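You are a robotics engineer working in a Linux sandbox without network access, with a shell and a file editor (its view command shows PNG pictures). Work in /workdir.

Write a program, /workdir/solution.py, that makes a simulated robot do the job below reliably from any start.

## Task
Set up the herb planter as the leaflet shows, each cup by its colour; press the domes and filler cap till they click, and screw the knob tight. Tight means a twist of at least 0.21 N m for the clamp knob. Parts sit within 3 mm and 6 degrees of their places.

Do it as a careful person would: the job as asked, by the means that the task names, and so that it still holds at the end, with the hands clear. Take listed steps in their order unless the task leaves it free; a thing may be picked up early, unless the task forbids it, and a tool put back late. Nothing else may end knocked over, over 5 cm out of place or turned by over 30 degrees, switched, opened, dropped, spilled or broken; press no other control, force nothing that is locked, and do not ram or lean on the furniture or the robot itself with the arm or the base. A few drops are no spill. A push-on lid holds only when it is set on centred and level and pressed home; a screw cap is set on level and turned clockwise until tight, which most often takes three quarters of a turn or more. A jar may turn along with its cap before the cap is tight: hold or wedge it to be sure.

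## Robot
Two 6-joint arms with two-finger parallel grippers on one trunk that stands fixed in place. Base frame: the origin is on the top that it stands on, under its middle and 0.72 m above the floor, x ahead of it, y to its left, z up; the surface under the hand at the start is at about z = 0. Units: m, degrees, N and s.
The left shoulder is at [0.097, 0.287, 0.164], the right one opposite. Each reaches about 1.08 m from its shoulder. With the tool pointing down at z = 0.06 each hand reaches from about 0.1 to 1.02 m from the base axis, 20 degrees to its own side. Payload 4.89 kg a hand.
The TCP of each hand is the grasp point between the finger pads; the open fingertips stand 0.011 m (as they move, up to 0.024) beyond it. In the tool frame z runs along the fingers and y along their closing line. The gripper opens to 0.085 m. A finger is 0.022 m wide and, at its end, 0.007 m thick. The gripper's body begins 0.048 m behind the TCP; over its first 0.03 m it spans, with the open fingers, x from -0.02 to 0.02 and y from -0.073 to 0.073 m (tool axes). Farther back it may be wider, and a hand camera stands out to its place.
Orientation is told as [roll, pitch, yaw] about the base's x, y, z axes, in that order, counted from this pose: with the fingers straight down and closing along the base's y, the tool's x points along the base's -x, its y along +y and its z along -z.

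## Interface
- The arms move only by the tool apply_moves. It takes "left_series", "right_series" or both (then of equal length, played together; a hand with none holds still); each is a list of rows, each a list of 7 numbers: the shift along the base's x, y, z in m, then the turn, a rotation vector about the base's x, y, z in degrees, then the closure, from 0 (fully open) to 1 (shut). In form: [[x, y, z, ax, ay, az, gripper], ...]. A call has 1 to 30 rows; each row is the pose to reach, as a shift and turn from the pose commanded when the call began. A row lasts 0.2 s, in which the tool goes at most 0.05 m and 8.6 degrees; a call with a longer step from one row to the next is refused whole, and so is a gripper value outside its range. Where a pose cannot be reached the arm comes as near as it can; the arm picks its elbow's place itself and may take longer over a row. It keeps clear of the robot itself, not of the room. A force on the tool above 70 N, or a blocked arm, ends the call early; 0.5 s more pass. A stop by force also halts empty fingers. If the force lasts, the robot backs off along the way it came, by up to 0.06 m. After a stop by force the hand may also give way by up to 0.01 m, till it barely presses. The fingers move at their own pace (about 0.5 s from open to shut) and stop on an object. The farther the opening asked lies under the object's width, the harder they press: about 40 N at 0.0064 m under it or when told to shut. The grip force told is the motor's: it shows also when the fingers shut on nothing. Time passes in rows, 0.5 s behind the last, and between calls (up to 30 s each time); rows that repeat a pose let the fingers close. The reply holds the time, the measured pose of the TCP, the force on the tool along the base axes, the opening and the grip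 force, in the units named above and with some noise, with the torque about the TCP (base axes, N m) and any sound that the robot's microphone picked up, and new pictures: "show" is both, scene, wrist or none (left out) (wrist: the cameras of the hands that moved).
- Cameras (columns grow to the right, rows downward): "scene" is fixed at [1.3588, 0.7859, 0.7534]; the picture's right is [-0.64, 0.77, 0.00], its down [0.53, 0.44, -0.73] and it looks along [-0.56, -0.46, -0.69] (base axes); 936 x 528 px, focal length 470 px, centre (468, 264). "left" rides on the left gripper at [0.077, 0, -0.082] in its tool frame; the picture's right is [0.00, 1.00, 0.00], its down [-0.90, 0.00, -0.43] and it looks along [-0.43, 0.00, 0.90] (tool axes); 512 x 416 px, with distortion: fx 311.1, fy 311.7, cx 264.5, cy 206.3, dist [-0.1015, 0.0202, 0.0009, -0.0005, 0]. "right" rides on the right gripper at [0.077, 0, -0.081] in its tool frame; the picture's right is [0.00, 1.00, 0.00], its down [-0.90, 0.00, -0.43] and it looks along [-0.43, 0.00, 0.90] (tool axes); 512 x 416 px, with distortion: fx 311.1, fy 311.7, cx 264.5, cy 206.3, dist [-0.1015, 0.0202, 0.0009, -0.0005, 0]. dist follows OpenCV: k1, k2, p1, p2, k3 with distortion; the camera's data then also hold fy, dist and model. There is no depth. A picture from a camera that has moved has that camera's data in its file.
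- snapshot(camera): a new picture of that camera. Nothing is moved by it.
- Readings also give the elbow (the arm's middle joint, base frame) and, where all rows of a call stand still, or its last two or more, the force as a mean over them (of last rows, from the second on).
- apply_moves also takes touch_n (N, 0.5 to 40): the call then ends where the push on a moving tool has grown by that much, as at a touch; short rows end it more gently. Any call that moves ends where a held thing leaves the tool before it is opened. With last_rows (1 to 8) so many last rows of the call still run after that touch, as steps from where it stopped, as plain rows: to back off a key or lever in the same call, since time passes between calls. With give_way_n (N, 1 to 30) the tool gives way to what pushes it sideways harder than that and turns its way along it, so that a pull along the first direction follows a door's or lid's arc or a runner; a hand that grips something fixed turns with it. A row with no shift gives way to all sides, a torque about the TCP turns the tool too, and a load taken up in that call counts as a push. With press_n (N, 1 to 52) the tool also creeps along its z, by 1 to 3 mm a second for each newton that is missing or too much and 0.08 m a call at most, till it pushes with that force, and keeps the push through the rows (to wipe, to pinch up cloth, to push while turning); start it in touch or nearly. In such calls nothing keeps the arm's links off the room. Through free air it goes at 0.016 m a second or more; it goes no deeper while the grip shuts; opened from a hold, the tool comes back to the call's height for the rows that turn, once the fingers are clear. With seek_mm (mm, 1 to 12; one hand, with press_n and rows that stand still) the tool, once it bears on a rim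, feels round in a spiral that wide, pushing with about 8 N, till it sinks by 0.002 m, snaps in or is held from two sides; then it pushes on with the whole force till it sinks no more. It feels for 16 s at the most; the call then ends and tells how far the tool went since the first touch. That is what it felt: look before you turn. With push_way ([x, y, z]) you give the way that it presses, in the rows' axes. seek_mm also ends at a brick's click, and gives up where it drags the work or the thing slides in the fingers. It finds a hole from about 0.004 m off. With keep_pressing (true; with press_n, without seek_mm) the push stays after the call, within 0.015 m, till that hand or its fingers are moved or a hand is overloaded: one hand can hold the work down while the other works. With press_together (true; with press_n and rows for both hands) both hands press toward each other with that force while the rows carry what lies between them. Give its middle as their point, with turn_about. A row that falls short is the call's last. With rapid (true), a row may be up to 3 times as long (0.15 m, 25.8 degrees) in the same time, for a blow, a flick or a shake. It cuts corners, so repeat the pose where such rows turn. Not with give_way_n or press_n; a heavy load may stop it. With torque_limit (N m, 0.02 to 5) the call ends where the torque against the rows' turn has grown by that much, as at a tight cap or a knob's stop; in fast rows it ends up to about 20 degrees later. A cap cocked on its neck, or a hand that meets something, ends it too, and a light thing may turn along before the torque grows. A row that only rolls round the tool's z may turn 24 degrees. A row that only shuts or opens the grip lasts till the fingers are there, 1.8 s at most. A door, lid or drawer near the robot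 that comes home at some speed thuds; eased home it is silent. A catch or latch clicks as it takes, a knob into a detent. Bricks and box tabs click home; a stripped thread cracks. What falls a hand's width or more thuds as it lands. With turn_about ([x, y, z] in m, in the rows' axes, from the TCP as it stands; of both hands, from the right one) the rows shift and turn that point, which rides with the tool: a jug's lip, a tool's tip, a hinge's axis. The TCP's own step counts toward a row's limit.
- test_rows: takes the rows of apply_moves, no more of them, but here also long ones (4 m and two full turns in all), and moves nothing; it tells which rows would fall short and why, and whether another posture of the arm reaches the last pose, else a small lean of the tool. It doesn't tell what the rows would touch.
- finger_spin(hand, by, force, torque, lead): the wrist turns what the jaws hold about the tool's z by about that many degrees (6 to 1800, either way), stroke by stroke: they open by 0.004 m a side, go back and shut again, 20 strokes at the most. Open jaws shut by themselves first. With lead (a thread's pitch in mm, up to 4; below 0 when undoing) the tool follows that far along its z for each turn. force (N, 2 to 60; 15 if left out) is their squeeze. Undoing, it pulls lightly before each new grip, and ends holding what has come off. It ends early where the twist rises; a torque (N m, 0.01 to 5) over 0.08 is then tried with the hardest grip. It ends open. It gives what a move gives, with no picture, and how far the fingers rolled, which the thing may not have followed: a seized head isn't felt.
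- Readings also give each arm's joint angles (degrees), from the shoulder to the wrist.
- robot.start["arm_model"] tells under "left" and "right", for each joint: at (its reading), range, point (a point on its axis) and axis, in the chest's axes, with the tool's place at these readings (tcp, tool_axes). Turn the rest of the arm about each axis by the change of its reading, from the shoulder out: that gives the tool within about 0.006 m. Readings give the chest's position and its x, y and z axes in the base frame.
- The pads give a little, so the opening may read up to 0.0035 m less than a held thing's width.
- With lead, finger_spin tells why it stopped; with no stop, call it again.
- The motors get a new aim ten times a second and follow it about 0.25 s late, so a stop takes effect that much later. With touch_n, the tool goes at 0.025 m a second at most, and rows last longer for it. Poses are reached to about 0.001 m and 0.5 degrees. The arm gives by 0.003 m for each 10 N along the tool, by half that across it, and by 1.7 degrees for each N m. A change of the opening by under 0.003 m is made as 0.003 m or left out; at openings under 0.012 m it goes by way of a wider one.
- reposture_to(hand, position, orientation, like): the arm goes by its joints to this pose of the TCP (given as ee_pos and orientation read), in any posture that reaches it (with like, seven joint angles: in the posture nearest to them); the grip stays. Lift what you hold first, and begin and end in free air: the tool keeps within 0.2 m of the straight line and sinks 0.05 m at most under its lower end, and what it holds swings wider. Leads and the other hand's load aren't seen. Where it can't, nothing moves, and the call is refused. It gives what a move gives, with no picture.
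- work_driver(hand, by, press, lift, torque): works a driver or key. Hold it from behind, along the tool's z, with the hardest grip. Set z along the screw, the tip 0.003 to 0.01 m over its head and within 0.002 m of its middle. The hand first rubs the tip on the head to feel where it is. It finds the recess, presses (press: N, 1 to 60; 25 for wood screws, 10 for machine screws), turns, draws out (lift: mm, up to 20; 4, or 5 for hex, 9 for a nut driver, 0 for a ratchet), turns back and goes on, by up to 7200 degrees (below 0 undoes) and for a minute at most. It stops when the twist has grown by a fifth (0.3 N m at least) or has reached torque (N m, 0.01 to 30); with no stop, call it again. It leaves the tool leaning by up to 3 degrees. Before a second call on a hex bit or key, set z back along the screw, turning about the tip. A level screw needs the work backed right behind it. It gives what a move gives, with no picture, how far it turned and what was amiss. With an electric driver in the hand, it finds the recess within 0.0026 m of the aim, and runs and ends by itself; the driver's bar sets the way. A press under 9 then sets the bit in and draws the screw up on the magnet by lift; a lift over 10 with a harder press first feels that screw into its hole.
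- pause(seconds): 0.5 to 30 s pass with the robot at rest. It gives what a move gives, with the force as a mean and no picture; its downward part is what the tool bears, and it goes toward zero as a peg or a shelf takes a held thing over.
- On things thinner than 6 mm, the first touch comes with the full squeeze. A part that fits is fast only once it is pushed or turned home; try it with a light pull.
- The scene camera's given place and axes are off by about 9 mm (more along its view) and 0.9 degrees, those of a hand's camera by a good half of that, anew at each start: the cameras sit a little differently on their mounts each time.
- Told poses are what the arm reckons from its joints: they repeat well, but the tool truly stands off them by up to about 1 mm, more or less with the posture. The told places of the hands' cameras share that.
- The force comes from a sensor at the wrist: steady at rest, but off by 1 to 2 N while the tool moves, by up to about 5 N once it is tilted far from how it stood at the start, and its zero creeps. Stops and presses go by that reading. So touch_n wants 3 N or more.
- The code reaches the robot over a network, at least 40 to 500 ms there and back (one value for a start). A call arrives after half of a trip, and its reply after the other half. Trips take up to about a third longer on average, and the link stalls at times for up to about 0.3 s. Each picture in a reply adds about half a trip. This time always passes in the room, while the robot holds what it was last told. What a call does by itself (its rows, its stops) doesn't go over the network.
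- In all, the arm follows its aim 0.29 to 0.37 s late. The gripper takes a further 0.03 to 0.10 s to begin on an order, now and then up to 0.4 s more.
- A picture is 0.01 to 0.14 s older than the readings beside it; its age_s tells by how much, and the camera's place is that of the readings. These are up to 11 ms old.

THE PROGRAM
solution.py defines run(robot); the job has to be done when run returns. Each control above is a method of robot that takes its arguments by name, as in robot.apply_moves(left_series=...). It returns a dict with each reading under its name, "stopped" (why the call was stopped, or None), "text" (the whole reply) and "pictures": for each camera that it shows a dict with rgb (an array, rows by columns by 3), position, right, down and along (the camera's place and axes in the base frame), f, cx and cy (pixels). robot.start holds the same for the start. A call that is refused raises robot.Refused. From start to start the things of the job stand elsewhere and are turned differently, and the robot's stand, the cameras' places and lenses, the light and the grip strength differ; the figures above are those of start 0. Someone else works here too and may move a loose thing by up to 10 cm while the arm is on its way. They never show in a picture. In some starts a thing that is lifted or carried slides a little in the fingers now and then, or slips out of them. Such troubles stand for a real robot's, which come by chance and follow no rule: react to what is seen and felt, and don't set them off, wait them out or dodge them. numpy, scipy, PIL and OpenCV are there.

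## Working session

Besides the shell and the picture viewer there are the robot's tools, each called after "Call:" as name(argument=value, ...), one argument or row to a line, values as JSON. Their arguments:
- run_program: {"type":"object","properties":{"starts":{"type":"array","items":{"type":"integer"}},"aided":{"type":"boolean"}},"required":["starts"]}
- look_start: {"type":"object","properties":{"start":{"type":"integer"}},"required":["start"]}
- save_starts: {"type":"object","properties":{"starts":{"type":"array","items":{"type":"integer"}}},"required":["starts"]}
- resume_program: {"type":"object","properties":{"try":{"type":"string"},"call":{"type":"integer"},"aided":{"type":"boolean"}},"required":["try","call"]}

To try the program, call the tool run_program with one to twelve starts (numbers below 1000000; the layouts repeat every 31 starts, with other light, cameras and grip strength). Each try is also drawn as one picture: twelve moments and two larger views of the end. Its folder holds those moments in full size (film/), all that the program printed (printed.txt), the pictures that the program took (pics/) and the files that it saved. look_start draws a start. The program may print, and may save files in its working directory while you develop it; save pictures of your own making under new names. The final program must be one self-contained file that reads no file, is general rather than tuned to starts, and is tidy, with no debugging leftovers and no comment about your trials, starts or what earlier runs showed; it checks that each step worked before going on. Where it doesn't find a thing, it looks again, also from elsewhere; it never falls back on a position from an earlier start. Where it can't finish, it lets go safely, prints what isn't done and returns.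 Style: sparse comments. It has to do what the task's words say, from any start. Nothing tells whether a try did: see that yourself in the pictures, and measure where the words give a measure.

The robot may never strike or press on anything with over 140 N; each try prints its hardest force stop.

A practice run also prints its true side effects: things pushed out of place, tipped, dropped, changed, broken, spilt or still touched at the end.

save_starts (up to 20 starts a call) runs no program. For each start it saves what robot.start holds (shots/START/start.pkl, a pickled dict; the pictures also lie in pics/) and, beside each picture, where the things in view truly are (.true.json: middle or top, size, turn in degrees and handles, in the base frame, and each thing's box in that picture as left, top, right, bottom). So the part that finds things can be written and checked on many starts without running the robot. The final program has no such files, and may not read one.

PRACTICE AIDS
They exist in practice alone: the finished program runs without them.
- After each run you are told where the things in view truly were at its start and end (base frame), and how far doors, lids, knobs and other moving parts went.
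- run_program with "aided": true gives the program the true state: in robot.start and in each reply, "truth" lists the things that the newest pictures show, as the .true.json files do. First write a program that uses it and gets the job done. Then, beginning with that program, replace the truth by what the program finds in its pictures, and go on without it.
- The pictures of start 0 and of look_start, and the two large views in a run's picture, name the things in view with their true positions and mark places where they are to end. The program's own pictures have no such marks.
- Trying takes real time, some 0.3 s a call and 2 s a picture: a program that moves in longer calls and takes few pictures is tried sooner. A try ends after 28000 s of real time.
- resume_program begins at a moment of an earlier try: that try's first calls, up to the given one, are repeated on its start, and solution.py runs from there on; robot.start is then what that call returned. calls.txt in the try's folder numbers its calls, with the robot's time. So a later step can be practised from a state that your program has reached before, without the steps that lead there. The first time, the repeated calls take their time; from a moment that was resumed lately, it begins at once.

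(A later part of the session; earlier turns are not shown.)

```bash
cd /workdir && sed -n 1,330p src/i_job.py
```

```text
# ---------------------------------------------------------------- the job

STEPS = [[Seat("pump", "tank", at(*PUMP_SEAT), 11, drop=3, peek=(0, 0, 80), feel=5)],
         [Seat("deck", "tank", at(0, 0, DECK_SEAT), 10, peek=(0, 0, 116), feel=8)],
         [Seat(colour, "deck", at(*hole, DECK_THICK - 40.3), 40.3, 16, 4) for colour, hole in CUP_HOLES.items()],
         [Seat("pellet", colour, at(0, 0, 6.5), 50, 46, 12) for colour in CUP_HOLES],
         [Seat("dome", colour, at(0, 0, 49.5), 20, 8, clicks=True) for colour in CUP_HOLES],
         [Seat("stick", "deck", at(*STICK_HOLE, DECK_THICK - 49.7), 49.7, 53, 8),
          Seat("cap", "deck", at(*FILLER_HOLE, DECK_THICK - 9.4), 9.4, 8, 1.5, clicks=True)],
         [Seat("post", "tank", at(*SOCKET), 40, drop=25, peek=(34, -34, 55), feel=4)],
         [Seat("lamp", "post", at(0, 0, 170), 30, drop=5, peek=(0, -45, 20))],
         [Seat("knob", "post", at(0, 0, 188), 12, drop=7.4, peek=(0, 0, 48))]]
SEATS = sum(STEPS, [])
# Bearing and radius from the shoulder, the hand's spin and its outward lean.
SURVEY = [(10, 0.58, 0, 0), (28, 0.67, 10, 6), (12, 0.76, 55, 0), (20, 0.82, 165, -30), (8, 0.86, 155, -25),
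          (4, 0.70, 160, 15), (-14, 0.76, 105, 0), (-18, 0.58, 150, 20), (-45, 0.62, 120, 0), (-72, 0.45, 60, -10),
          (-52, 0.38, -20, -15), (-26, 0.50, 0, -15), (-12, 0.58, -70, -10), (-2, 0.78, -10, 0)]
PECKS = np.vstack([0 * X, circle(1.3, 0, n=5)[[0, 2, 4, 1, 3]], circle(2.5, 0, n=7)[[0, 3, 6, 2, 5, 1, 4]]])
LADEN_POST = at(*SOCKET) @ Pose(0.02 * Z, turn(0.72 * X)) @ Pose(-0.02 * Z)
TOUCH, THREAD, TIGHT, TIGHT_ENOUGH = 5, 1.5, 0.265, 0.235


class Mishap(Exception):
    """A step went wrong in a way that another try may mend."""


class NoWay(Mishap):
    """The arm finds no free way to do a step."""


class Slip(Mishap):
    """The held thing has left the fingers."""


class Job:
    def __init__(self, robot):
        self.robot, self.hand = robot, Hand(robot, "left")
        self.world = World(self.hand.arm.base)
        self.planner = Planner(self.world, self.hand.arm)
        self.mount = self.grey = self.leaflet_place = None
        self.held = self.grip = self.part = self.tries = None
        self.detours = itertools.cycle(np.array([(6, -0.03, -25, 0), (-6, -0.02, 15, 0), (0, 0, 0, 0)]))

    # ------------------------------------------------------------ moving

    @property
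    def span(self):
        return self.grip.width if self.held else self.hand.aperture

    def move(self, poses, touch=None, **options):
        """Plays poses; tells whether a touch ended them, and raises if anything else did."""
        stopped = self.hand.follow(poses, **options, **({"touch_n": touch} if touch else {}))
        if stopped: note("stopped", stopped[:110] if "as much as was asked" not in stopped else "touch")  # dev
        self.check_grip(stopped)
        if stopped and "blocked" in stopped:
            self.planner.blocked.append(self.hand.joints)
        if stopped and not (touch and "as much as was asked" in stopped):
            raise Mishap("the hand was stopped")
        return bool(stopped)

    def check_grip(self, stopped=None):
        if self.held and ("left the tool" in (stopped or "") or not self.hand.holds(self.grip.width)):
            (thing, hold), self.held = self.held, None
            thing.pose, thing.score = self.hand.pose @ hold, 0
            raise Slip(f"the {thing.name} slipped out")

    def line(self, goal, step=0.02, rest=0, touch=None):
        return self.move(between(self.hand.pose, goal, step) + [goal] * rest, touch)

    def settle(self, goal, points=(0, 0, 0), within=0.4 * MM):
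        """Corrects the pose till points that ride with the tool are where they should be."""
        for _ in range(4):
            self.line(goal, rest=1)
            here = self.hand.pose
            if spread(here(points), goal(points)).max() < within and np.linalg.norm(turn_of(here.R @ goal.R.T)) < 0.5:
                break

    def travel(self, goal):
        start = self.hand.pose

        def path(a, b):
            return self.planner.path(a, b, self.span, self.held, self.hand.joints)

        poses = path(start, goal)
        for bearing, radius in ((0, 0.7), (-15, 0.65), (-35, 0.55), (10, 0.7)):
            if poses is None:
                spin = wrap(start.toward(goal, 0.5).yaw - 180 - bearing).clip(-150, 150)
                via = self.planner.aloft(bearing, radius, spin)
                legs = path(start, via), path(via, goal)
                poses = legs[0] + legs[1] if all(legs) else None
                note("via", bearing, poses is not None)  # dev
        if poses is None:
            raise NoWay()
        self.move(poses + [goal])

    # ------------------------------------------------------------ looking

    def picture(self):
        view = View(self.robot.snapshot(camera="left")["pictures"]["left"], self.mount, self.grey)
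        view.cover(fingers(self.hand.width).silhouette(view, self.hand.pose), 4)
        if self.held:
            self.check_hold(view)
            view.cover(self.held[0].shape.silhouette(view, self.held[0].pose), 3)
        return view

    def look(self):
        view = self.picture()
        self.world.hide_leaflet(view)
        return view

    def go_to_see(self, point, distance, views=(), near=None, eyes=()):
        eyes = [view.pose.p for view in views] + list(eyes)
        near = self.hand.joints if near is None else near
        for share in (1, 1.2, 0.85, 1.45):
            pose = self.planner.viewpoint(point, share * distance, self.span, near, eyes, self.held)
            if pose:
                return self.travel(pose)
        raise NoWay()

    def look_round(self, point, distance, count):
        views = []
        for _ in range(count):
            self.go_to_see(point, distance, views)
            views.append(self.look())
        return views

    def survey(self):
        """Clears the right arm away, looks over the whole table, calibrates the camera and finds everything."""
        hand, right, world = self.hand, Hand(self.robot, "right"), self.world
        self.line(Pose([*hand.pose.p[:2], 0.36], hand.pose.R), 0.04)
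        raised = right.pose.shifted(0.05 * Z)
        right.follow(between(right.pose, raised) + between(raised, Pose(right.arm.base + [0.29, 0.02, 0.24], DOWN)))
        shots = []
        for goal in (self.planner.aloft(*place) for place in SURVEY):
            ends = hand.joints, hand.arm.inverse(goal.p, goal.R)[0]
            p, R, _, _ = hand.arm.forward(np.linspace(*ends, int(len(between(hand.pose, goal)) * 1.15) + 2))
            self.move([Pose(*pose) for pose in zip(p[1:], R[1:])] + [goal])
            shots.append((self.robot.snapshot(camera="left")["pictures"]["left"], hand.pose))

        def seen():
            views = [View(picture, self.mount, self.grey) for picture, _ in shots]
            for view, (_, pose) in zip(views, shots):
                view.cover(fingers(FULL_OPENING).silhouette(view, pose), 4 if self.mount else 30)
            return views

        self.mount = calibrate(seen())
        self.grey = table_grey(seen())
        views = seen()
        world.map_table(views)
        world.complete(views, ["tank", "tray"])
        correction = Pose(world.height_error(views) * CAMERA.R[2])
        self.mount = self.mount @ correction
        for view in views:
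            view.pose = view.pose @ correction
        world.things = [world.refine(thing.kind, thing.pose, views, [thing]) for thing in world.things]
        world.complete(views, KINDS)
        if not world.all("leaflet"):
            self.look_for("leaflet")
        for leaflet in world.all("leaflet"):
            if leaflet.score < 0.45:
                self.see_leaflet(leaflet)
        note("mount", self.mount.p / MM, [(t.name, round(float(t.score), 2)) for t in world.things if t.score < 0.5], len(world.things))  # dev

    def look_for(self, name, around=None):
        """Searches for a missing thing: first about a place, then over the whole table."""
        world, kind, views = self.world, KINDS[name], []
        if around is not None:
            point = with_height(around[:2], world.ground(around[:2]))
            views = self.look_round(point, 0.4, 3)
            found = world.search(kind, views, point, 0.3)
            note("look_for", name, [(t.middle, t.score) for t in found])  # dev
            if found and found[0].score > 0.42:
                world.things += found
                return
        for goal in (self.planner.aloft(*place) for place in SURVEY + next(self.detours)):
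            if self.planner.room(goal.p, goal.R, self.hand.aperture) > 0.01:
                self.travel(goal)
                views.append(self.look())
        self.check_large(views, with_height(world.centre, 0), 1)
        for thing in world.loose():
            if not world.track(thing, views) or thing.score < 0.5 and thing.name == name:
                world.things.remove(thing)
        world.complete(views, KINDS)

    def check_large(self, views, point, radius):
        """Follows the planter and the post, should they have been moved."""
        for thing in [self.world.anchor()] + [t for t in self.world.all("post") if not t.home]:
            if thing and thing.shape.distance(thing.pose.local(point)) < radius and self.world.well_seen(thing, views):
                self.world.track(thing, views)

    def check_around(self, point):
        """Finds anew whatever lies about a place."""
        views = self.look_round(point, 0.36, 3)
        self.check_large(views, point, 0.25)
        for thing in self.world.loose():
            if spread(thing.middle, point) < 0.18 and self.world.well_seen(thing, views):
                self.world.track(thing, views)

    # ------------------------------------------------------------ picking up

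    def choose(self, seat):
        """The loose part of this kind that lies at the seat or else nearest to the arm."""
        def candidates():
            return [thing for thing in self.world.loose() if thing.name == seat.part]

        for lost in [thing for thing in candidates() if thing.score == 0]:
            self.world.things.remove(lost)
            self.look_for(lost.name, lost.middle)
        if not (candidates() and self.world.one("tank")):
            self.look_for(seat.part)
        if not (candidates() and self.world.one("tank")):
            raise Mishap(f"the {seat.part} or the tank isn't to be seen")
        goal = self.planner.goal(seat)
        return min(candidates(), key=lambda thing: (spread(thing.middle, goal.p) > 0.04,
                                                    spread(thing.middle, self.world.base) + thing.failures))

    def sight(self, thing, views):
        """Takes another picture of a thing and fits it anew; returns the pictures that still hold."""
        before, views = thing.middle, views[-2:] + [self.look()]
        if not self.world.track(thing, views):
            thing.score = 0
            raise Mishap(f"the {thing.name} is gone")
        note("sight", thing.name, (thing.middle - before) / MM, f"tilt {thing.pose.tilt:.0f} score {thing.score:.2f}")  # dev
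        return views if np.linalg.norm(thing.middle - before) < 0.012 else views[-1:]

    def approach(self, thing, seat):
        """Brings the hand over a thing, which is seen from two sides on the way; returns how to grip it."""
        hand, planner = self.hand, self.planner
        grip = planner.grip(thing, seat, hand.joints)
        hand.aim_at(FULL_OPENING)
        if grip and thing.perched:
            self.travel(grip.hover)
            thing.perched = grip.direct = False
            return grip
        hint = (hand.arm.inverse(grip.hover.p, grip.hover.R)[0], [grip.hover(CAMERA.p)]) if grip else ()
        self.go_to_see(thing.middle, 0.3, (), *hint)
        views = self.sight(thing, [])
        self.check_large(views, thing.middle, 0.2)
        for _ in range(4):
            if not planner.can_do(thing, seat):
                raise NoWay()
            grip = planner.grip(thing, seat, hand.joints)
            if len(views) > 1 and len(between(hand.pose, grip.hover, 0.0075)) < 5:
                return grip
            hand.aim_at(max(grip.opening, 0.06))
            self.travel(grip.hover)
            views = self.sight(thing, views)
        raise Mishap(f"the {thing.name} can't be made out")

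    def pick(self, thing, seat):
        hand, grip = self.hand, self.approach(thing, seat)
        hand.aim_at(grip.opening)
        self.settle(grip.hover, within=0.8 * MM)
        if self.line(grip.tool, 0.01, touch=TOUCH) and np.linalg.norm(hand.pose.p - grip.tool.p) > 0.004:
            self.line(grip.hover, 0.012)
            thing.missed.append(grip.tool.R)
            self.check_around(thing.middle)
            raise Mishap(f"something is in the way of the {thing.name}")
        if np.linalg.norm(hand.pose.p - grip.tool.p) > 0.0012:
            self.line(grip.tool, rest=1, touch=TOUCH)
        hand.open_to(grip.width - 0.004 if thing.shape.clear else 0)
        note("grip", thing.name, f"tilt {angle_between(grip.tool.axis, -Z):.0f} direct {grip.direct} w {hand.width / MM:.1f}/{grip.width / MM:.1f}", (hand.pose.p - grip.tool.p) / MM, hand.read("force"), hand.read("gripper_force"))  # dev
        if not (hand.holds(grip.width) and -0.006 < hand.width - grip.width < 0.002):
            thing.missed.append(grip.tool.R)
            if not hand.holds(0.004) and thing.score < 0.6:
                self.world.mirages.append(Thing(thing.kind, thing.pose))
                thing.score = 0
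            raise Mishap(f"the {thing.name} isn't gripped well")
        slid = hand.pose.local(grip.tool.p) * [1, 0, 1]
        self.grip, self.held = grip, (thing, Pose(slid) @ grip.tool.inv @ thing.kind.plain(thing.pose))
        thing.missed.clear()
        high = thing.name == "post" and self.planner.room(hand.pose.p + 2 * LIFT * Z, hand.pose.R, grip.width, [thing]) > 0
        if self.lift((1 + high) * LIFT * Z):
            raise Mishap(f"the {thing.name} is stuck")

    def lift(self, way):
        """Lifts the held thing; where it turns out to be fast in the planter, it is let go. Tells whether it was."""
        start, thing, tank = self.hand.pose, self.held[0], self.world.one("tank")
        near = tank.shape.distance(tank.pose.local(with_height(start.p[:2], 0.03))) < 0.02
        stuck = self.line(start.shifted(way), 0.012, touch=4 if near else None)
        if stuck:
            self.line(start)
            self.release()
        return stuck

    def check_hold(self, view):
        (thing, hold), tool = self.held, self.hand.pose
        found = in_fingers(view, thing.kind, tool, tool @ hold, tool(self.grip.tool.local(self.grip.point)))
        thing.pose, thing.score, self.held = found.pose, found.score, (thing, tool.inv @ found.pose)

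    # ------------------------------------------------------------ putting down

    def release(self):
        if self.held:
            (thing, hold), self.held = self.held, None
            thing.pose = self.hand.pose @ hold
        self.hand.open_to(self.grip.width + 0.009)
        here = self.hand.pose
        ways = [0.06 * unit(Z - share * here.axis) for share in (9, 1, 0)]
        rooms = [self.planner.room(here.p + way, here.R, self.hand.aperture)[0] for way in ways]
        self.line(here.shifted(ways[int(np.argmax(np.minimum(rooms, 0.002)))]), 0.012)

    def set_aside(self):
        """Sets the held thing down where it can be taken better."""
        (thing, hold), grip = self.held, self.grip
        tool = self.planner.resting_place(thing, hold, grip.width, self.hand.pose, self.hand.joints, grip.seat)
        tool = tool or grip.tool
        self.travel(tool.shifted(0.04 * Z))
        self.picture()
        if angle_between(self.held[1].axis, hold.axis) > 12:
            raise Mishap(f"the {thing.name} has swung in the fingers")
        goal, here = tool @ hold, self.hand.pose
        R = align(thing.pose.axis, goal.axis) @ here.R
        tool = Pose(goal.p - R @ self.held[1].p, R)
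        self.line(tool.shifted(0.03 * Z))
        self.line(tool.shifted(-tool.p[2] * Z), 0.003, touch=TOUCH - 1)
        note("aside", thing.name, goal.p / MM, f"tilt {goal.tilt:.0f} tool {angle_between(tool.axis, -Z):.0f}", (self.hand.pose.p - tool.p) / MM)  # dev
        self.release()

    def aimed(self, seat):
        """The tool pose nearest to the present one that has the held part on its seat."""
        (thing, hold), goal = self.held, self.planner.goal(seat)
        now = self.hand.pose @ hold
        if thing.kind.period:
            R = max((goal.R @ spin for spin in thing.kind.spins), key=lambda R: np.trace(R.T @ now.R))
        else:
            R = align(now.axis, goal.axis) @ now.R
        return Pose(goal.p, R) @ hold.inv
```

```bash
cd /workdir && sed -n 330,640p src/i_job.py
```

```text
        return Pose(goal.p, R) @ hold.inv

    def height_left(self, seat):
        return (self.hand.pose @ self.held[1]).p[2] - self.planner.goal(seat).p[2]

    def aim(self, seat):
        """Fits the held part and what takes it in one picture; tells whether that is where it was."""
        thing, hold = self.held
        found = self.world.fix_host(seat, [self.picture()])
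        if angle_between(self.held[1].axis, hold.axis) > 8 or np.linalg.norm(self.held[1].p - hold.p) > 0.008:
            self.grip.direct = angle_between(self.held[1].axis, -Z) < seat.pitch + 10
            raise Mishap(f"the {thing.name} has slid in the fingers")
        if thing.score < 0.3 and not thing.shape.clear and thing.failures < 3:
            self.grip.direct = False
            raise Mishap(f"the {thing.name} can't be made out in the fingers")
        return found

    def insert(self, seat):
        thing, hold = self.held
        tool = self.planner.placing(thing, hold, self.grip.width, seat, self.hand.joints, -0.002)
        if tool is None:
            return self.set_aside()
        self.travel(tool.shifted(seat.depth * Z + self.planner.goal(seat).R @ seat.peek))
        if not self.aim(seat):
            self.back_off()
            self.world.track(self.world.anchor(), self.look_round(self.world.anchor().middle, 0.42, 2))
            raise Mishap("the planter isn't where it was")
        self.hand.sounds.clear()
        with contextlib.suppress(Slip):
            self.line(self.aimed(seat).shifted((seat.depth + 0.022) * Z))
            self.line(self.aimed(seat).shifted((seat.depth + 0.007) * Z), 0.005, rest=1, touch=TOUCH)
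            if thing.name != "post":
                self.aim(seat)
            self.lower(seat)
            if thing.name == "knob":
                self.screw()
                thing.home = True
        self.release()
        if thing.name != "knob":
            self.confirm(thing, seat)

    def lower(self, seat):
        """Lowers the held part into its seat; where it meets the rim, it is lifted and tried a little to the side."""
        hand, tool, height = self.hand, self.aimed(seat), seat.depth + 0.003
        corners = self.held[0].shape.corners
        for offset in PECKS:
            self.settle(tool.shifted(offset + height * Z), self.held[1](corners[corners[:, 2] < 0.002]))
            top = hand.pose
            depths = np.r_[np.arange(1, 25) * MM, np.arange(0.027, 0.08, 0.003)]
            self.move([top.shifted(-depth * Z) for depth in depths[depths < height + 0.003]], touch=3.5)
            left = self.height_left(seat)
            note("down", seat.part, f"left {left / MM:.1f}", ((hand.pose @ self.held[1]).p - self.planner.goal(seat).p)[:2] / MM, hand.read("force"), hand.read("moment") * 100, hand.read("gripper_force"))  # dev
            if seat.feel and left > seat.depth - 0.003 and not offset.any():
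                self.check_grip(hand.follow([hand.pose] * 2, press_n=seat.feel, seek_mm=4))
                left = self.height_left(seat)
                note("seek", f"left {left / MM:.1f}", ((hand.pose @ self.held[1]).p - self.planner.goal(seat).p)[:2] / MM, hand.read("force"), hand.read("moment") * 100, hand.said)  # dev
            if left < seat.drop + 0.003 or hand.clicked or self.held[0].shape.clear:
                return
            height = left + 0.004
            self.line(hand.pose.shifted(0.004 * Z))
        raise Mishap(f"the {seat.part} doesn't go in")

    def press_home(self, thing, seat):
        """Presses on top of a part with the shut fingers till it clicks; one that sits too high isn't forced."""
        hand, top = self.hand, thing.shape.corners[:, 2].max()
        tool = self.planner.placing(thing, Pose((top + fingertip(0)) * Z, DOWN).inv, 0, seat, hand.joints, -0.002)
        if tool is None:
            raise NoWay()
        hand.open_to(0)
        self.travel(tool.shifted(0.035 * Z))
        self.settle(tool.shifted(0.028 * Z), within=0.8 * MM)
        met = self.line(hand.pose.shifted(-0.033 * Z), 0.002, touch=4)
        high = hand.pose.p[2] - tool.p[2]
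        note("top", f"left {(hand.pose.p - tool.p) / MM}", hand.read("force"))  # dev
        for force in (30, 42, 52):
            if met and high < 0.0045 and not hand.clicked:
                self.move([hand.pose] * 8, press_n=force)
                note("press", force, f"left {(hand.pose.p - tool.p) / MM}", hand.said, hand.read("force"))  # dev
        self.line(hand.pose.shifted(0.04 * Z), 0.01)
        hand.aim_at(FULL_OPENING)
        if not hand.clicked:
            thing.pose, thing.perched, thing.score = thing.pose.shifted(max(high, 0) * Z), met, float(met)
            raise Mishap(f"the {thing.name} doesn't click")

    def twist(self, zero, **options):
        """Turns the knob clockwise in small steps till it is tight; returns the largest twist that was felt."""
        hand, twists = self.hand, [0]
        while max(twists) < TIGHT and len(twists) < 25 and sum(twists) < 10 * TIGHT:
            hand.follow([hand.pose.turned(-0.7 * Z, hand.pose(self.held[1].p))] * 3, **options)
            twists.append(hand.read("moment")[2] - zero)
        note("twist", options, np.array(twists) * 100, hand.read("force"), hand.said)  # dev
        return max(twists)

    def screw(self):
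        """Spins the knob down its thread and twists it tight; one that jams early is taken off again."""
        hand, turned, twist = self.hand, 0, 0
        for _ in range(9):
            reply = hand.call("finger_spin", hand="left", by=540, force=20, torque=0.145, lead=THREAD)
            turned, zero = turned + reply["fingers rolled"], hand.read("moment")[2]
            hand.open_to(0)
            note("spin", turned, f"left {self.height_left(SEATS[-1]) / MM:.1f} q {hand.joints[5]:.0f} w {hand.width / MM:.1f}", hand.read("moment") * 100, hand.read("force"), reply["stopped"])  # dev
            self.check_grip()
            twist = self.twist(zero) if reply["stopped"] else 0
            if TIGHT / 2 < twist < TIGHT:  # Pressing down keeps the planter from turning along.
                twist = max(twist, self.twist(zero, press_n=25))
            if twist > TIGHT_ENOUGH or turned > 3500:
                break
        if twist < TIGHT_ENOUGH or turned < 1500:
            self.unscrew()
            raise Mishap("the knob doesn't run on its thread")

    def unscrew(self):
        for _ in range(2):
            reply = self.hand.call("finger_spin", hand="left", by=-1500, force=20, torque=2 * TIGHT, lead=-THREAD)
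            note("undo", self.hand.said, self.hand.width, self.hand.read("gripper_force"), f"left {self.height_left(SEATS[-1]) / MM:.1f}")  # dev
            if reply["stopped"]:
                break
        self.hand.open_to(0)

    def shows_seated(self, thing, seat, views):
        """Whether the pictures show a part on its seat; it is then taken to be there."""
        goal, before = self.planner.goal(seat), thing.pose
        thing.pose = Pose(goal.p, max((goal.R @ spin for spin in thing.kind.spins),
                                      key=lambda R: np.trace(R.T @ before.R)))
        pose, score = self.world.refit(thing, views, [1.5, 1.5, 1.5, 2, 2, 2 * bool(thing.kind.period)])
        distance, angle = apart(thing.kind, pose, thing.pose)
        note("confirm", thing.name, (pose(thing.shape.middle) - thing.middle) / MM, f"tilt {pose.tilt:.1f} yaw {wrap(pose.yaw - thing.pose.yaw):.1f} {score:.2f}")  # dev
        thing.pose, needed = before, 0.3 if thing.name in ("pellet", "lamp") or len(views) > 1 else 0.45
        return score > needed and distance < (0.008 if "post" in (seat.part, seat.host) else 0.003) and angle < 6

    def see_seated(self, thing, seat):
        views = [self.picture()]
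        if not self.shows_seated(thing, seat, views):
            self.hand.aim_at(FULL_OPENING)
            views = self.look_round(thing.middle, 0.26, 2)
            self.world.fix_host(seat, views)
            if not self.shows_seated(thing, seat, views):
                thing.score *= self.world.track(thing, views)
                raise Mishap(f"the {thing.name} isn't on its seat")

    def confirm(self, thing, seat):
        """Checks that a part has stayed on its seat, and presses it home if it has to click."""
        if not (thing.shape.clear or seat.clicks and self.hand.clicked):
            self.see_seated(thing, seat)
        thing.pose = self.planner.goal(seat)
        if seat.clicks and not self.hand.clicked:
            self.press_home(thing, seat)
        thing.home = True
        if thing.name == "deck":
            thing.kind = SEATED_DECK
        if thing.name == "lamp":  # Its weight tips the post to the end of its play.
            self.world.one("post").pose = self.world.one("tank").pose @ LADEN_POST
            thing.pose = self.planner.goal(seat)

    # ------------------------------------------------------------ the leaflet

    def shift_leaflet(self, leaflet, goal):
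        """Pinches the leaflet's top edge and carries it, just off the table, to a pose."""
        hand = self.hand
        self.see_leaflet(leaflet)
        grip = self.planner.leaflet_grip(leaflet, goal)
        if grip is None:
            raise Mishap("the leaflet is out of reach")
        hand.aim_at(0.035)
        self.travel(leaflet.pose @ grip @ Pose(-LIFT * Z))
        if self.line(leaflet.pose @ grip, 0.01, touch=3):
            raise Mishap("the leaflet isn't where it was seen")
        hand.open_to(0)
        note("leaflet grip", hand.width, hand.read("force"), hand.read("moment"))  # dev
        if hand.width > 0.001:
            motion = goal @ leaflet.pose.inv
            start = hand.pose
            end, up = motion @ start, 0.006 * Z
            self.move(between(start, start.shifted(up)) + between(start.shifted(up), end.shifted(up), 0.008))
            note("leaflet carried", hand.width, hand.read("force"), hand.read("moment"))  # dev
            self.line(end, rest=1)
            leaflet.pose = goal
        hand.open_to(0.035)
        self.line(hand.pose @ Pose(-LIFT * Z), 0.012)
        self.see_leaflet(leaflet)

    def see_leaflet(self, leaflet):
        views = []
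        self.hand.aim_at(FULL_OPENING)
        for _ in range(2):
            self.go_to_see(leaflet.pose([0, 0.03, 0.14]), 0.38, views)
            views.append(self.picture())
        before = leaflet.pose  # dev
        found = self.world.track(leaflet, views)
        note("leaflet", found, (leaflet.pose.p - before.p) / MM, leaflet.pose.yaw - before.yaw, leaflet.score)  # dev

    def move_leaflet(self, leaflet, goals):
        """Brings the leaflet to the first goal in reach; where it stands too near the shoulder, that may brush it."""
        planner, self.leaflet_place = self.planner, self.leaflet_place or leaflet.pose
        for margin, goal in itertools.product((0, -0.008, -0.016), goals):
            planner.leaflet_margin = margin
            if planner.leaflet_grip(leaflet, goal):
                note("move_leaflet", margin, leaflet.pose.local(goal.p) / MM)  # dev
                self.shift_leaflet(leaflet, goal)
                planner.leaflet_margin = 0
                return
        planner.leaflet_margin = -0.008

    def restore_leaflet(self):
        leaflet, place = self.world.one("leaflet"), self.leaflet_place
        for limit in (0.03, 0.039, 0.042) if place else ():
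            distance, angle = apart(leaflet.kind, leaflet.pose, place)
            note("restore", f"{distance / MM:.0f} {angle:.1f}")  # dev
            if distance < limit and angle < 12:
                return
            ways = [0 * X] + [far * unit(d) for far in (0.012, 0.024) for d in (Y, Y + X, X, Y - X)]
            goals = [place @ Pose(way) for way in ways]
            self.move_leaflet(leaflet, [goal for goal in goals if self.planner.leaflet_fits(leaflet, goal)])

    # ------------------------------------------------------------ the steps

    def make_way(self, seat):
        """Moves the leaflet or a loose part away, where that bars the part that is to come next."""
        seats = {other.part: other for other in SEATS[::-1] + [seat]}
        obstacle = self.planner.obstacle(self.part, seat)
        note("make_way", obstacle and obstacle.name)  # dev
        if obstacle and obstacle.name == "leaflet":
            jobs = [(thing, seats[thing.name]) for thing in self.world.loose()]
            self.move_leaflet(obstacle, self.planner.leaflet_goals(obstacle, jobs))
        elif obstacle:
            self.pick(obstacle, seats[obstacle.name])
            self.set_aside()

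    def back_off(self):
        """Lifts the hand out of whatever it has met."""
        if not self.held and self.hand.read("gripper_force") > 1:
            self.hand.open_to(min(self.hand.width + 0.016, FULL_OPENING))
        here = self.hand.pose
        ways = [0.05 * Z, -0.05 * here.axis] if self.held else [-0.05 * here.axis, 0.05 * Z]
        for way in ways:
            if not np.isnan(self.hand.arm.inverse(here.p + way, here.R)).any():
                return self.lift(way) if self.held else self.line(here.shifted(way), 0.012)

    def attempt(self, action, *arguments):
        """Runs an action; returns the mishap that ended it, if one did."""
        try:
            action(*arguments)
        except Exception as mishap:  # Also a refused call or a fit that breaks down: the next try starts afresh.
            note("MISHAP", action.__name__, type(mishap).__name__, mishap, "" if isinstance(mishap, Mishap) else traceback.format_exc())  # dev
            return mishap
        return None

    def advance(self, seat, early):
        """Takes a part one move on: to its seat or, if it is too early or the hold is poor, to a better place."""
        if not self.held:
            self.part, self.tries = self.choose(seat), 0
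            self.pick(self.part, seat)
        self.tries += 1
        if self.held[0] is self.part and self.grip.direct and self.tries <= 3 and not early:
            self.insert(seat)
        else:
            self.set_aside()

    def do(self, seat, early=False):
        """Brings one part home or, early, within easy reach; tells whether that worked."""
        self.part = None
        for _ in range(4 if early else 9):
            if early and not self.held and self.planner.handy(seat):
                return True
            mishap = self.attempt(self.advance, seat, early)
            if self.part and self.part.home:
                return True
            if mishap:
                if self.part:
                    self.part.failures += 1
                self.attempt(self.back_off)
                if isinstance(mishap, NoWay) and self.part and not self.held:
                    self.attempt(self.make_way, seat)
        self.let_go()
        return False

    def let_go(self):
        for _ in range(3):
            if self.held:
                self.attempt(self.set_aside)
        if self.held:
            self.attempt(self.line, self.hand.pose.shifted(-self.hand.pose.p[2] * Z), 0.005, 0, TOUCH)
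            self.attempt(self.release)

    def finish(self):
        """Puts the leaflet back and lifts the hand clear."""
        for _ in range(3):
            if not self.attempt(self.restore_leaflet):
                break
            self.attempt(self.back_off)
        self.attempt(self.travel, self.planner.aloft(-15, 0.5))


def run(robot):
    job, left = Job(robot), list(SEATS)
    if job.attempt(job.survey) and job.attempt(job.survey):
        return print("Nothing is done: the table can't be made out.")
    for step in STEPS:
        if step[0].part == "post":
            for seat in SEATS[:-3:-1]:
                job.do(seat, early=True)
        for seat in 2 * step:
            if seat in left and job.do(seat):
                left.remove(seat)
        if set(step) & set(left):
            break
    job.finish()
    print("Not done: " + ", ".join(seat.part for seat in left) if left else "Done.")
```

```bash
cd /workdir && diff src_019/e_arm.py src/e_arm.py; cat src/c_parts.py; cat pl.py
```

```text
32a33
>         balls += [(x, s * (half + y), tip - 1.5, 1.6) for x in (-9.7, 9.7) for y in (1.6, 5.5)]
37c38,39
<     balls += beads((0, 0, -86), (0, 0, -150), 39, 3) + [(77, 0, -93, 30), (50, 0, -108, 24)]
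---
>     balls += [(*point, 13) for point in circle(46, -89, n=16) / MM]
>     balls += [(0, 0, -86, 39), (0, 0, -115, 55), (0, 0, -150, 50), (77, 0, -93, 30), (50, 0, -108, 24)]


# ---------------------------------------------------------------- the kit (mm; origin under each part)

PUMP_SEAT = (-28, 18, 5)
SOCKET, POST_HOLDER = (0, 87, 20), (88, -26.5, 8)
DECK_SEAT, DECK_THICK = 72, 5
STICK_HOLE, FILLER_HOLE = (-34, -44), (34, -38)
CUP_HOLES = {"blue": (-88, 32), "orange": (88, 32), "yellow": (88, -32), "purple": (-88, -32)}


def bracket(side):
    outline = [(11.7, 20.1), (26.1, 20.1), (26.1, -20.1), (11.7, -20.1),
               (11.7, -16.4), (22.4, -16.4), (22.4, 16.4), (11.7, 16.4)]
    return np.array([[PUMP_SEAT[0] + side * x, PUMP_SEAT[1] + y, 14.5] for x, y in outline[::-side]]) * MM


def grille(side):
    return rectangle(-13.7, 13.7, 10.7, 27, 16.2)[:, [0, 2, 1]] * [-side, side, 1]


def walls(thick, top):
    return [box(-130, 130, 70 - thick, 70, 0, top), box(-130, 130, -70, thick - 70, 0, top),
            box(130 - thick, 130, -70, 70, 0, top), box(-130, thick - 130, -70, 70, 0, top)]


TANK = Shape([rounded(-130, 130, -70, 70, 0.3, 82, 4.4), box(-17, 17, 69, 104, 0, 60)],
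             [rectangle(-10.3, 10.3, 76.7, 97.3, 60), bracket(-1), bracket(1)], mouth=(120, 60, 78))
DECK = Shape([box(-125.2, 125.2, -65, 65, 1, DECK_THICK), box(-5.5, 5.5, -19, 30, DECK_THICK, 29)],
             holes=[[circle(radius, z, *place, n=n) for z in (-0.2, DECK_THICK - 0.2)] for radius, place, n in
                    [(4.4, STICK_HOLE, 16), (10.7, FILLER_HOLE, 24), *[(16.8, p, 36) for p in CUP_HOLES.values()]]])
LAMP = Shape([rounded(-99.6, 99.6, -110.2, -62.1, 0.9, 18.5, 2.3), box(-12, 12, -62.1, -17, 0.6, 18.3),
              square(17, 0.6, 18.3)], holes=[square(7.5, 0.6, 18.3)], step=2, most=25)
POST = Shape([square(10, 0, 170), square(7, 170, 184) + square(5.5, 184, 187)[1:],
              [circle(radius, z, n=16) for radius, z in ((3.8, 187), (3.8, 198.3), (3.1, 199.8))]],
             [rectangle(-7, 7, -7, 7, 184)], step=1.5, most=14)
PUMP = Shape([rounded(-21.9, 21.9, -15.9, 15.9, 0, 34, 2.9), lathe((5.8, 34), (5.8, 58))],
             [circle(3.9, 58, n=12), grille(1), grille(-1)], 2)
CUP = Shape([lathe((13, 0), (16.5, 40.3)), lathe((22, 40.3), (22, 49.5)), lathe((17.8, 49.5), (17.8, 56.4))],
            [circle(14.1, 56.4)])
PELLET = Shape([lathe((10.2, 0), (12.8, 61.8))], [circle(3.5, 61.8, n=12)], 2)
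DOME = Shape([lathe((21.3, 0), (21.3, 24.5), (20, 29.9), (15.9, 33.8), (10.6, 35.4))], [circle(18.9, 0)], clear=True)
STICK = Shape([lathe((2.6, 0), (4, 4), (4, 49.7)), lathe((8.7, 49.7), (8.7, 65.7), (7.7, 66.7))], step=2)
CAP = Shape([lathe((8.2, 0), (10.2, 3), (10.7, 6), (10.7, 9.4)), lathe((13.9, 9.4), (13.9, 22.7), (12.7, 23.9))],
            step=2)
KNOB = Shape([lathe((14.4, 0), (15, 15.2), (12.1, 20))], [circle(12.1, 20)], 2)
TRAY = Shape([box(-135, 135, -150, 150, 0, 8), box(-125, 125, -58, -18, 8, 24), square(15, 8, 38, 33, 112)],
             [circle(11.4, 24, x, -38, n=16) for x in (-99, -33, 33, 99)], step=5)
STAND = Shape([box(-135, 135, -150, 150, 0, 8), square(20, 8, 38, *POST_HOLDER[:2])], step=5)
LEAFLET_TOP = np.array([0, 153, 264.3]) * MM
LEAFLET = Shape([[rectangle(-211, 211, 0, 3, 0), rectangle(-211, 211, -1.5, 1.5, 0) + LEAFLET_TOP],
                 box(-211, 211, 3, 193, 0, 3)], step=7)
TANK_WALLS = Shape(walls(8, 72) + walls(3.8, 81) + [box(-130, 130, -70, 70, 0, 4), box(-17, 17, 69, 104, 0, 60),
                                                    box(-54, -2, -2, 38, 4, 14.4)], step=50)


def at(x, y, z):
    return Pose(np.array([x, y, z]) * MM)


class Kind:
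    """A sort of thing.

    rests: the tilts it can lie in, the usual one first; period: its symmetry in degrees (0: round);
    grips: (point, width, bite, closing line or None for any across its axis), in mm;
    floor: the height at which it stands, if it always stands level."""

    def __init__(self, name, shape, tint, rests=(0,), period=0, count=1, grips=(), doubt=0.03, floor=None):
        self.name, self.shape, self.tint, self.period, self.count = name, shape, tint, period, count
        self.grips, self.doubt, self.body = grips, doubt, TANK_WALLS if shape is TANK else shape
        self.rests = [turn(rest if np.ndim(rest) else [0, rest, 0]) for rest in rests]
        self.spins, self.stands = [about_z(spin) for spin in range(0, 360, period or 15)], rests[0] == 0
        self.floor, self.level, self.edge_tint = floor, floor is not None, None if tint == "metal" else tint

    def lying(self, R, x, y, ground):
        """The pose in which the thing, turned by R, rests with its middle over x, y."""
        middle = R @ self.shape.middle
        return Pose([x - middle[0], y - middle[1], ground - (self.shape.corners @ R[2]).min()], R)

    def plain(self, pose):
        """The same pose with a round thing rolled so that its y is level."""
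        return pose if self.period else Pose(pose.p, about_z(heading(pose.axis)) @ turn([0, pose.tilt, 0]))

    def nearest_rest(self, pose):
        """The number of the resting attitude that is nearest to a pose, and that attitude."""
        R = self.plain(pose).R
        ups = [(k, R @ spin @ rest[2]) for k, rest in enumerate(self.rests) for spin in self.spins]
        k, up = max(ups, key=lambda u: u[1][2])
        return k, align(up, Z) @ R


KINDS = {kind.name: kind for kind in [
    Kind("leaflet", LEAFLET, "white", period=360, floor=0), Kind("tank", TANK, "green", period=360, floor=0),
    Kind("tray", TRAY, "wood", period=360, floor=0), Kind("stand", STAND, "wood", period=360, floor=0),
    Kind("deck", DECK, "white", period=360, grips=[((0, 0, 18), 12, 10, X)]),
    Kind("lamp", LAMP, "black", period=360, grips=[((0, -47, 9.5), 24, 6, X)]),
    Kind("post", POST, "metal", (0, 90), 90, grips=[((0, 0, z), 20, 12, line) for z in (148, 90) for line in (X, Y)]),
    *[Kind(colour, CUP, colour, (0, 77.5, 180), grips=[((0, 0, 46), 44, 4, None), ((0, 0, 28), 56.4, 6, Z)])
      for colour in CUP_HOLES],
    Kind("stick", STICK, "red", (84, 0, 180), grips=[((0, 0, 58), 17.4, 6, None), ((0, 0, 30), 8, 3, None)], doubt=0),
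    Kind("cap", CAP, "teal", (0, 90, 180), grips=[((0, 0, 17.5), 27.8, 6, None), ((0, 0, 12), 24, 6, Z)]),
    Kind("knob", KNOB, "lime", (0, 90, 180), grips=[((0, 0, 11), 29.8, 5.5, None), ((0, 0, 10), 20, 6, Z)], doubt=0.1),
    Kind("pump", PUMP, "black", (0, 90, (90, 0, 0)), 180, grips=[((0, 0, 24), 44, 9, X), ((0, 0, 24), 32, 9, Y)]),
    Kind("pellet", PELLET, "brown", (0, 87.6, 180), count=4, grips=[((0, 0, 56), 25.2, 5, None)], doubt=0.06),
    Kind("dome", DOME, "glass", (0, 90, 180), count=4, grips=[((0, 0, 15), 42.8, 10, None)], doubt=0.12)]}
SHAFT = Kind("post", Shape([square(10, 0, 170)], step=6), "metal", (0, 90), 90)
SEATED_DECK = Kind("deck", DECK, "white", period=360, floor=(DECK_SEAT + 1) * MM)
exec(open('t3.py').read())
import time
np.set_printoptions(precision=0,suppress=True)
ARM=Kinematics(raw(5)['start'],'left')
def from_state(st):
    W=World(BASE); W.edges=st['edges']
    for n,p,R,sc,home in st['things']:
        t=Thing(SEATED_DECK if n=='deck' and home else KINDS[n],Pose(p,turn(turn_of(R))),sc); t.home=home; W.things.append(t)
    return W,Planner(W,ARM)
def at_look(run,n):
    d=pickle.load(open(f'runs/{run}/looks/{n:03d}.pkl','rb')); W,P=from_state(d['state']); h=d['state']['held']
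    return W,P,Pose(d['ee'],d['R']),d['w'],h and (W.things[h[0]],Pose(*h[1]))
def why(P,T,width,skip=()):
    q=P.arm.inverse(T.p,T.R)
    if np.isnan(q[0,0]): return 'IK'
    b=gripper_balls(width); _,_,l,r=P.arm.forward(q); c=np.vstack([T(b[:,:3]),l[0]]); r=np.r_[b[:,3],r+.004]; out=[]
    for t in P.world.things+[None]:
        if t in skip: continue
        d=(t.kind.body.distance(t.pose.local(c)) if t else c[:,2])-r; k=d.argmin()
        out.append((round(float(d[k])*1e3,1),t.name if t else 'table',f'g{k}' if k<len(b) else f'l{k-len(b)}'))
    return sorted(out)[:3],q[0]
```

```bash
cd /workdir && sed -n 1,260p src/g_find.py
```

```text
# ---------------------------------------------------------------- finding things

class Thing:
    def __init__(self, kind, pose, score=0.0):
        self.kind, self.shape, self.name, self.pose, self.score = kind, kind.shape, kind.name, pose, score
        self.home, self.perched, self.failures, self.missed = False, False, 0, []

    @property
    def middle(self):
        return self.pose(self.shape.middle)


def overlaps(a, b):
    """Whether two things of one kind are too near each other to be two."""
    return a.name == b.name and spread(a.middle, b.middle) < max(0.8 * np.ptp(a.shape.corners, axis=0).min(), 0.018)


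def evidence(views, tint, points):
    """The mean, over the pictures that show them, of a colour at these points."""
    total, count = np.zeros((2,) + points.shape[:-1])
    for view in views:
        uv = view.project(points)
        seen = sample(view.clear, uv)
        total += sample(view.tint(tint), uv) * seen
        count += seen
    return total / 255 / (count + 0.3)


def grid(centre, half, cell):
    steps = np.arange(-round(half / cell), round(half / cell) + 1) * cell
    return np.stack(np.meshgrid(centre[0] + steps, centre[1] + steps, indexing="ij"), -1)


def with_height(xy, z):
    return np.concatenate([xy, np.broadcast_to(z, xy.shape[:-1])[..., None]], -1)


def contrast(views, kind, pose, blockers):
    """How much more of its colour lies just inside a thing's outline than outside."""
    gains = []
    for view in views:
        eye, shape = view.pose.p, kind.shape
        index, outline = shape.visible(pose.local(eye))
        index = index[outline]
        points = pose(shape.points[index])
        uv = view.project(points)
        along = view.project(points + shape.tangents[index] @ pose.R.T * MM) - uv
        out = along[:, ::-1] * [1, -1] / (np.linalg.norm(along, axis=1, keepdims=True) + 1e-9)
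        bulge = view.project(points + (shape.first + shape.second)[index] @ pose.R.T * MM) - uv
        width = max(2.5, 0.0024 * view.focal[0] / np.linalg.norm(eye - pose(shape.middle)))
        out *= np.where(np.sum(out * bulge, 1) < 0, -width, width)[:, None]
        keep = view.shows(points, blockers) & (sample(view.clear, uv + out) > 0)
        gains += list(view.excess(kind.edge_tint, uv - out, uv + out)[keep])
    return np.sum(gains) / (len(gains) + 5)


def stripe(views, pose, blockers):
    """How clearly a face of the post shows as an even, grey bar, unlike what lies on either side of it."""
    gains = []
    for view in views:
        faces = [[]]
        for normal in circle(10, 0, n=4) @ pose.R.T:
            line = pose(np.outer(np.arange(0.006, 0.17, 0.008), Z)) + normal
            line, side = line[view.shows(line, blockers)], 1.5 * np.cross(normal, pose.axis)
            if len(line) and angle_between(normal, view.pose.p - line[0]) < 80:
                bar, *sides = (np.log((sample(view.smooth, view.project(line + way)) + 4) / view.grey)
                               for way in (0, side, -side))
                uneven = np.abs(bar - np.median(bar, 0)).max(1)
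                unlike = np.abs(bar - sides).max(2).min(0) - uneven / 2
                faces.append(list(np.clip(8 * unlike, 0, 1) * (np.ptp(bar, axis=1) < 0.45)))
        gains += max(faces, key=lambda face: (sum(face), len(face)))
    return (sum(gains) + 1) / (len(gains) + 4)


def deck_way_round(views, pose):
    """Of the deck's two ways round, the one whose filler hole lies where the pictures show no white."""
    poses = [pose, pose @ Pose(R=about_z(180))]
    whites = [np.concatenate([sample(v.tint("white"), v.project(hole))[v.shows(hole)] for v in views])
              for hole in (p(circle(5, DECK_THICK, *FILLER_HOLE, n=8)) for p in poses)]
    return poses[int(min(map(len, whites)) > 0 and whites[1].mean() < whites[0].mean() - 50)]


def in_fingers(view, kind, tool, pose, pivot):
    """Fits a held thing, which may have slid down or swung about a pivot between the pads."""
    shape, across = kind.shape, tool.R[:, 1]
    down = unit(across * across[2] - Z)

    def fitted(start, slack=(4, 1, 4, 1, 9, 0.5), reaches=(20, 14, 9, 6, 4, 3, 2)):
        return Thing(kind, *fit([view], shape, start, slack, reaches, kind.edge_tint, axes=tool.R, pivot=pivot))

    best = fitted(pose, (0.8, 0.5, 0.8, 0.4, 1, 0.5), (6, 4, 3, 2, 2))
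    if shape.clear:  # What shows through it would mislead a wider fit.
        note("hold", kind.name, f"{tool.local(best.pose.p) / MM - tool.local(pose.p) / MM} {best.score:.2f}")  # dev
        return best
    free = max(fitted(pose), fitted(pose, (3, 1, 3, 4, 4, 2), (8, 6, 4, 3, 2, 2)), key=lambda thing: thing.score)
    note("hold", kind.name, *[f"{tool.local(t.pose.p) / MM - tool.local(pose.p) / MM} {turn_of(t.pose.R @ pose.R.T) @ across:.1f} {t.score:.2f}" for t in (best, free)])  # dev
    shift = np.linalg.norm(view.project(free.pose(shape.outline)) - view.project(best.pose(shape.outline)), axis=1)
    rise = free.pose(pose.local(pivot))[2] - pivot[2]
    if free.score > best.score + (0.07 if shift.max() > 2.5 else 0.2) + 30 * max(rise - MM, 0):
        best = free
    if best.score < 0.52:
        step = 7 if kind.name == "post" else 20
        swung = [pose.turned(swing * across, pivot) for swing in step * np.arange(-(105 // step), 105 // step + 1)]
        fits = [fitted(start.shifted(slide * down)) for start in swung for slide in np.arange(-0.009, 0.046, 0.009)
                if start(shape.centre)[2] < pose(shape.centre)[2] + shape.size / 5 + 0.005
                and shape.distance(start.local(pivot - slide * down)) < 0.009]
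        other = max(fits, key=lambda thing: thing.score)
        note("hold search", kind.name, len(fits), tool.local(other.pose.p) / MM - tool.local(pose.p) / MM, f"{turn_of(other.pose.R @ pose.R.T) @ across:.1f} {other.score:.2f}")  # dev
        best = other if other.score > max(best.score + 0.15, free.score + 0.05, 0.47) else best
    return best


class World:
    """What is known of the things on the table."""

    def __init__(self, base):
        self.things, self.mirages, self.base, self.edges = [], [], base, None
        self.centre, self.reach = base[:2] + [0.5, -0.04], 0.72

    def map_table(self, views):
        xy = grid(self.centre, self.reach + 0.15, 0.01)
        labels, _ = ndimage.label(ndimage.binary_opening(evidence(views, "table", with_height(xy, 0)) > 0.6,
                                                         np.ones((3, 3))))
        self.edges = ConvexHull(xy[(np.bincount(labels.ravel()) > 20)[labels] & (labels > 0)]).equations

    def inset(self, xy):
        """How far points lie inside the table's edge."""
        return -(xy[..., :2] @ self.edges[:, :2].T + self.edges[:, 2]).max(-1)

    def all(self, name):
        return [thing for thing in self.things if thing.name == name]

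    def one(self, name):
        return next(iter(self.all(name)), None)

    def loose(self):
        return [thing for thing in self.things if thing.kind.grips and not thing.home]

    @contextlib.contextmanager
    def without(self, thing):
        things, self.things = self.things, [other for other in self.things if other is not thing]
        yield
        self.things = things

    def ground(self, xy, under=1.0, skip=()):
        """The height of the surface that a loose thing would lie on."""
        z = np.zeros(np.shape(xy)[:-1])
        for thing in self.things:
            top = thing.pose.p[2] + {"tray": 0.008, "stand": 0.008, "deck": 0.005, "tank": 0.004}.get(thing.name, 9)
            if top < under and thing not in skip:
                low, high = np.vstack(thing.shape.solids[0]).min(0), np.vstack(thing.shape.solids[0]).max(0)
                local = thing.pose.local(with_height(np.asarray(xy), top))
                z = np.where(((local > low) & (local < high))[..., :2].all(-1), np.maximum(z, top), z)
        return z

    def resting(self, kind, pose, skip):
        """The poses that a thing may settle in about a given one, also across the edge of a board."""
        middle = pose(kind.shape.middle)
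        R = kind.nearest_rest(pose)[1]
        if kind.level:
            return [kind.lying(R, *middle[:2], kind.floor)]
        flat = kind.lying(R, *middle[:2], 0)
        points, middle, under = flat(kind.shape.points), flat(kind.shape.centre), middle[2] + 0.01
        points = points[points[:, 2] < 0.012]
        rises = self.ground(points[:, :2], under, skip) - points[:, 2]
        if np.ptp(rises + points[:, 2]) < MM:
            return [flat.shifted(rises.max() * Z)]
        poses = []
        for offset in (0 * X, X, Y, -X, -Y):
            plane = linprog([*(0.002 + kind.shape.size / 25) * offset[:2], 1], -with_height(points[:, :2] - middle[:2], 1), -rises,
                            bounds=[(-0.45, 0.45)] * 2 + [(-1, 1)]).x
            leaning = Pose(middle, align(Z, [-plane[0], -plane[1], 1])) @ Pose(-middle) @ flat
            corners = leaning(kind.shape.points)
            if all(apart(kind, leaning, other)[1] > 3 for other in poses):
                poses.append(leaning.shifted((self.ground(corners[:, :2], under, skip) - corners[:, 2]).max() * Z))
        return poses

    def unlikeliness(self, kind, pose, skip):
        """A penalty for a pose that floats, is sunk into the ground or leans on nothing."""
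        points = pose(kind.shape.points[::3])
        heights = points[:, 2] - self.ground(points[:, :2], pose(kind.shape.middle)[2] + 0.01, skip)
        gaps = np.min([t.kind.body.distance(t.pose.local(points)) for t in self.things if t not in skip]
                      + [points[:, 2] + 1], 0)
        loose = min(heights.min(), max(gaps.min(), 0)) if heights.min() > 0 else -np.percentile(heights, 3)
        leaning = all(angle_between(pose.axis, rest.axis) > 7 for rest in self.resting(kind, pose, skip))
        return 0.03 * np.clip(loose / MM - 1.5, 0, 8) + 0.15 * (leaning and gaps[heights > 0.005].min(initial=1) > 0.003)

    def blockers(self, point, radius, views, skip=()):
        """Things that may hide some of a ball from these pictures."""
        found = []
        for thing in self.things:
            if thing in skip or thing.name == "stand" and thing.shape.distance(thing.pose.local(point)) < 0:
                continue
            lines = np.vstack([np.linspace(point, view.pose.p, 40) for view in views])
            if thing.kind.body.distance(thing.pose.local(lines)).min() < radius:
                found.append((thing.kind.body, thing.pose))
        return found

    def best_views(self, views, kind, pose, skip=(), most=5):
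        """The nearest pictures that show a thing well."""
        points = pose(kind.shape.probes(2 * MM, 30)[0])
        ranked = []
        for view in views:
            if view.shows(points).mean() > 0.25:
                seen = view.shows(points, self.blockers(pose(kind.shape.middle), kind.shape.radius, [view], skip))
                if seen.mean() > 0.25:
                    ranked.append((seen.mean() / np.linalg.norm(view.pose.p - points.mean(0)), len(ranked), view))
        return [view for *_, view in sorted(ranked, reverse=True)[:most]]

    def refine(self, kind, pose, views, skip=(), play=5.0, reaches=(6, 4, 3, 2, 2)):
        """Fits a thing as it rests flat and, if that explains the pictures clearly worse, leaning on something."""
        views = self.best_views(views, kind, pose, skip)
        if not views:
            return Thing(kind, pose)
        middle = pose(kind.shape.middle)
        blockers = self.blockers(middle, kind.shape.radius, views, skip)

        def fitted(start, slack, handicap):
            result, score = fit(views, kind.shape, start, slack, reaches, kind.edge_tint, blockers)
            if kind.edge_tint:
                score = np.sqrt(score * max(contrast(views, kind, result, blockers), 0.02))
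            if kind is KINDS["deck"]:
                result = deck_way_round(views, result)
            handicap += 0.2 * sum(t.kind is kind and spread(t.middle, middle) < 0.015 for t in self.mirages)
            return Thing(kind, result, score - handicap - kind.doubt * (kind.nearest_rest(result)[0] > 0))

        rests = self.resting(kind, pose, skip)
        spin = 0 if kind.period == 0 and abs(kind.nearest_rest(pose)[1][2, 2]) > 0.99 else 2 * play
        sway = [2 * (angle_between(rest.axis, kind.nearest_rest(rest)[1][:, 2]) > 1) for rest in rests]
        best = max((fitted(rest, [play, play, 0.4, s, s, spin], 0) for rest, s in zip(rests, sway)), key=lambda t: t.score)
        if kind.level:
            best.pose.p[2] = rests[0].p[2]
        if kind.level or best.score > 0.85:
            return best
        leaning = all(np.linalg.norm(r.p - pose.p) > 0.002 or angle_between(r.axis, pose.axis) > 3 for r in rests)
        free = fitted(pose if leaning else best.pose, [play, play, play, 9, 9, spin], 0.05)
        free.score -= self.unlikeliness(kind, free.pose, skip)
        return max(best, free, key=lambda thing: thing.score)

    def spots(self, kind, views, centre, reach, most, skip):
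        """Places where the pictures agree on a patch of the thing's colour and size."""
        shape = kind.shape
        cell = np.clip(shape.size / 16, 4 * MM, 16 * MM)
        xy = grid(centre, reach, cell)
        low = kind.lying(kind.rests[0], 0, 0, 0)(shape.middle)[2]
        points = with_height(xy, kind.floor + low if kind.level else self.ground(xy, skip=skip) + min(low, 0.02))
        patch = evidence(views, kind.tint, points)
        blur = max(np.ptp(shape.corners, axis=0)[:2].min() / 4 / cell, 0.8)
        patch = ndimage.gaussian_filter(patch, blur) - 0.8 * ndimage.gaussian_filter(patch, 3 * blur)
        peaks = (patch == ndimage.maximum_filter(patch, int(2.5 * blur) * 2 + 1)) & (patch > 0.03)
        patch *= np.interp(self.inset(xy), [-0.16, -0.15, -0.02], [0, 0.5, 1])
        peaks &= (patch > 0) & (spread(xy, self.base[:2]) > 0.2) & (spread(xy, 0) > 0.1) & (xy[..., 0] > 0)
        for leaflet in set(self.all("leaflet")) - set(skip):
            peaks &= LEAFLET.distance(leaflet.pose.local(with_height(xy, 0.001))) > 0
        return points[peaks][np.argsort(-patch[peaks])][:most]

    def guesses(self, kind, views, spot, rests, skip):
        """The resting poses near a spot that best match where the pictures show the thing's colour."""
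```

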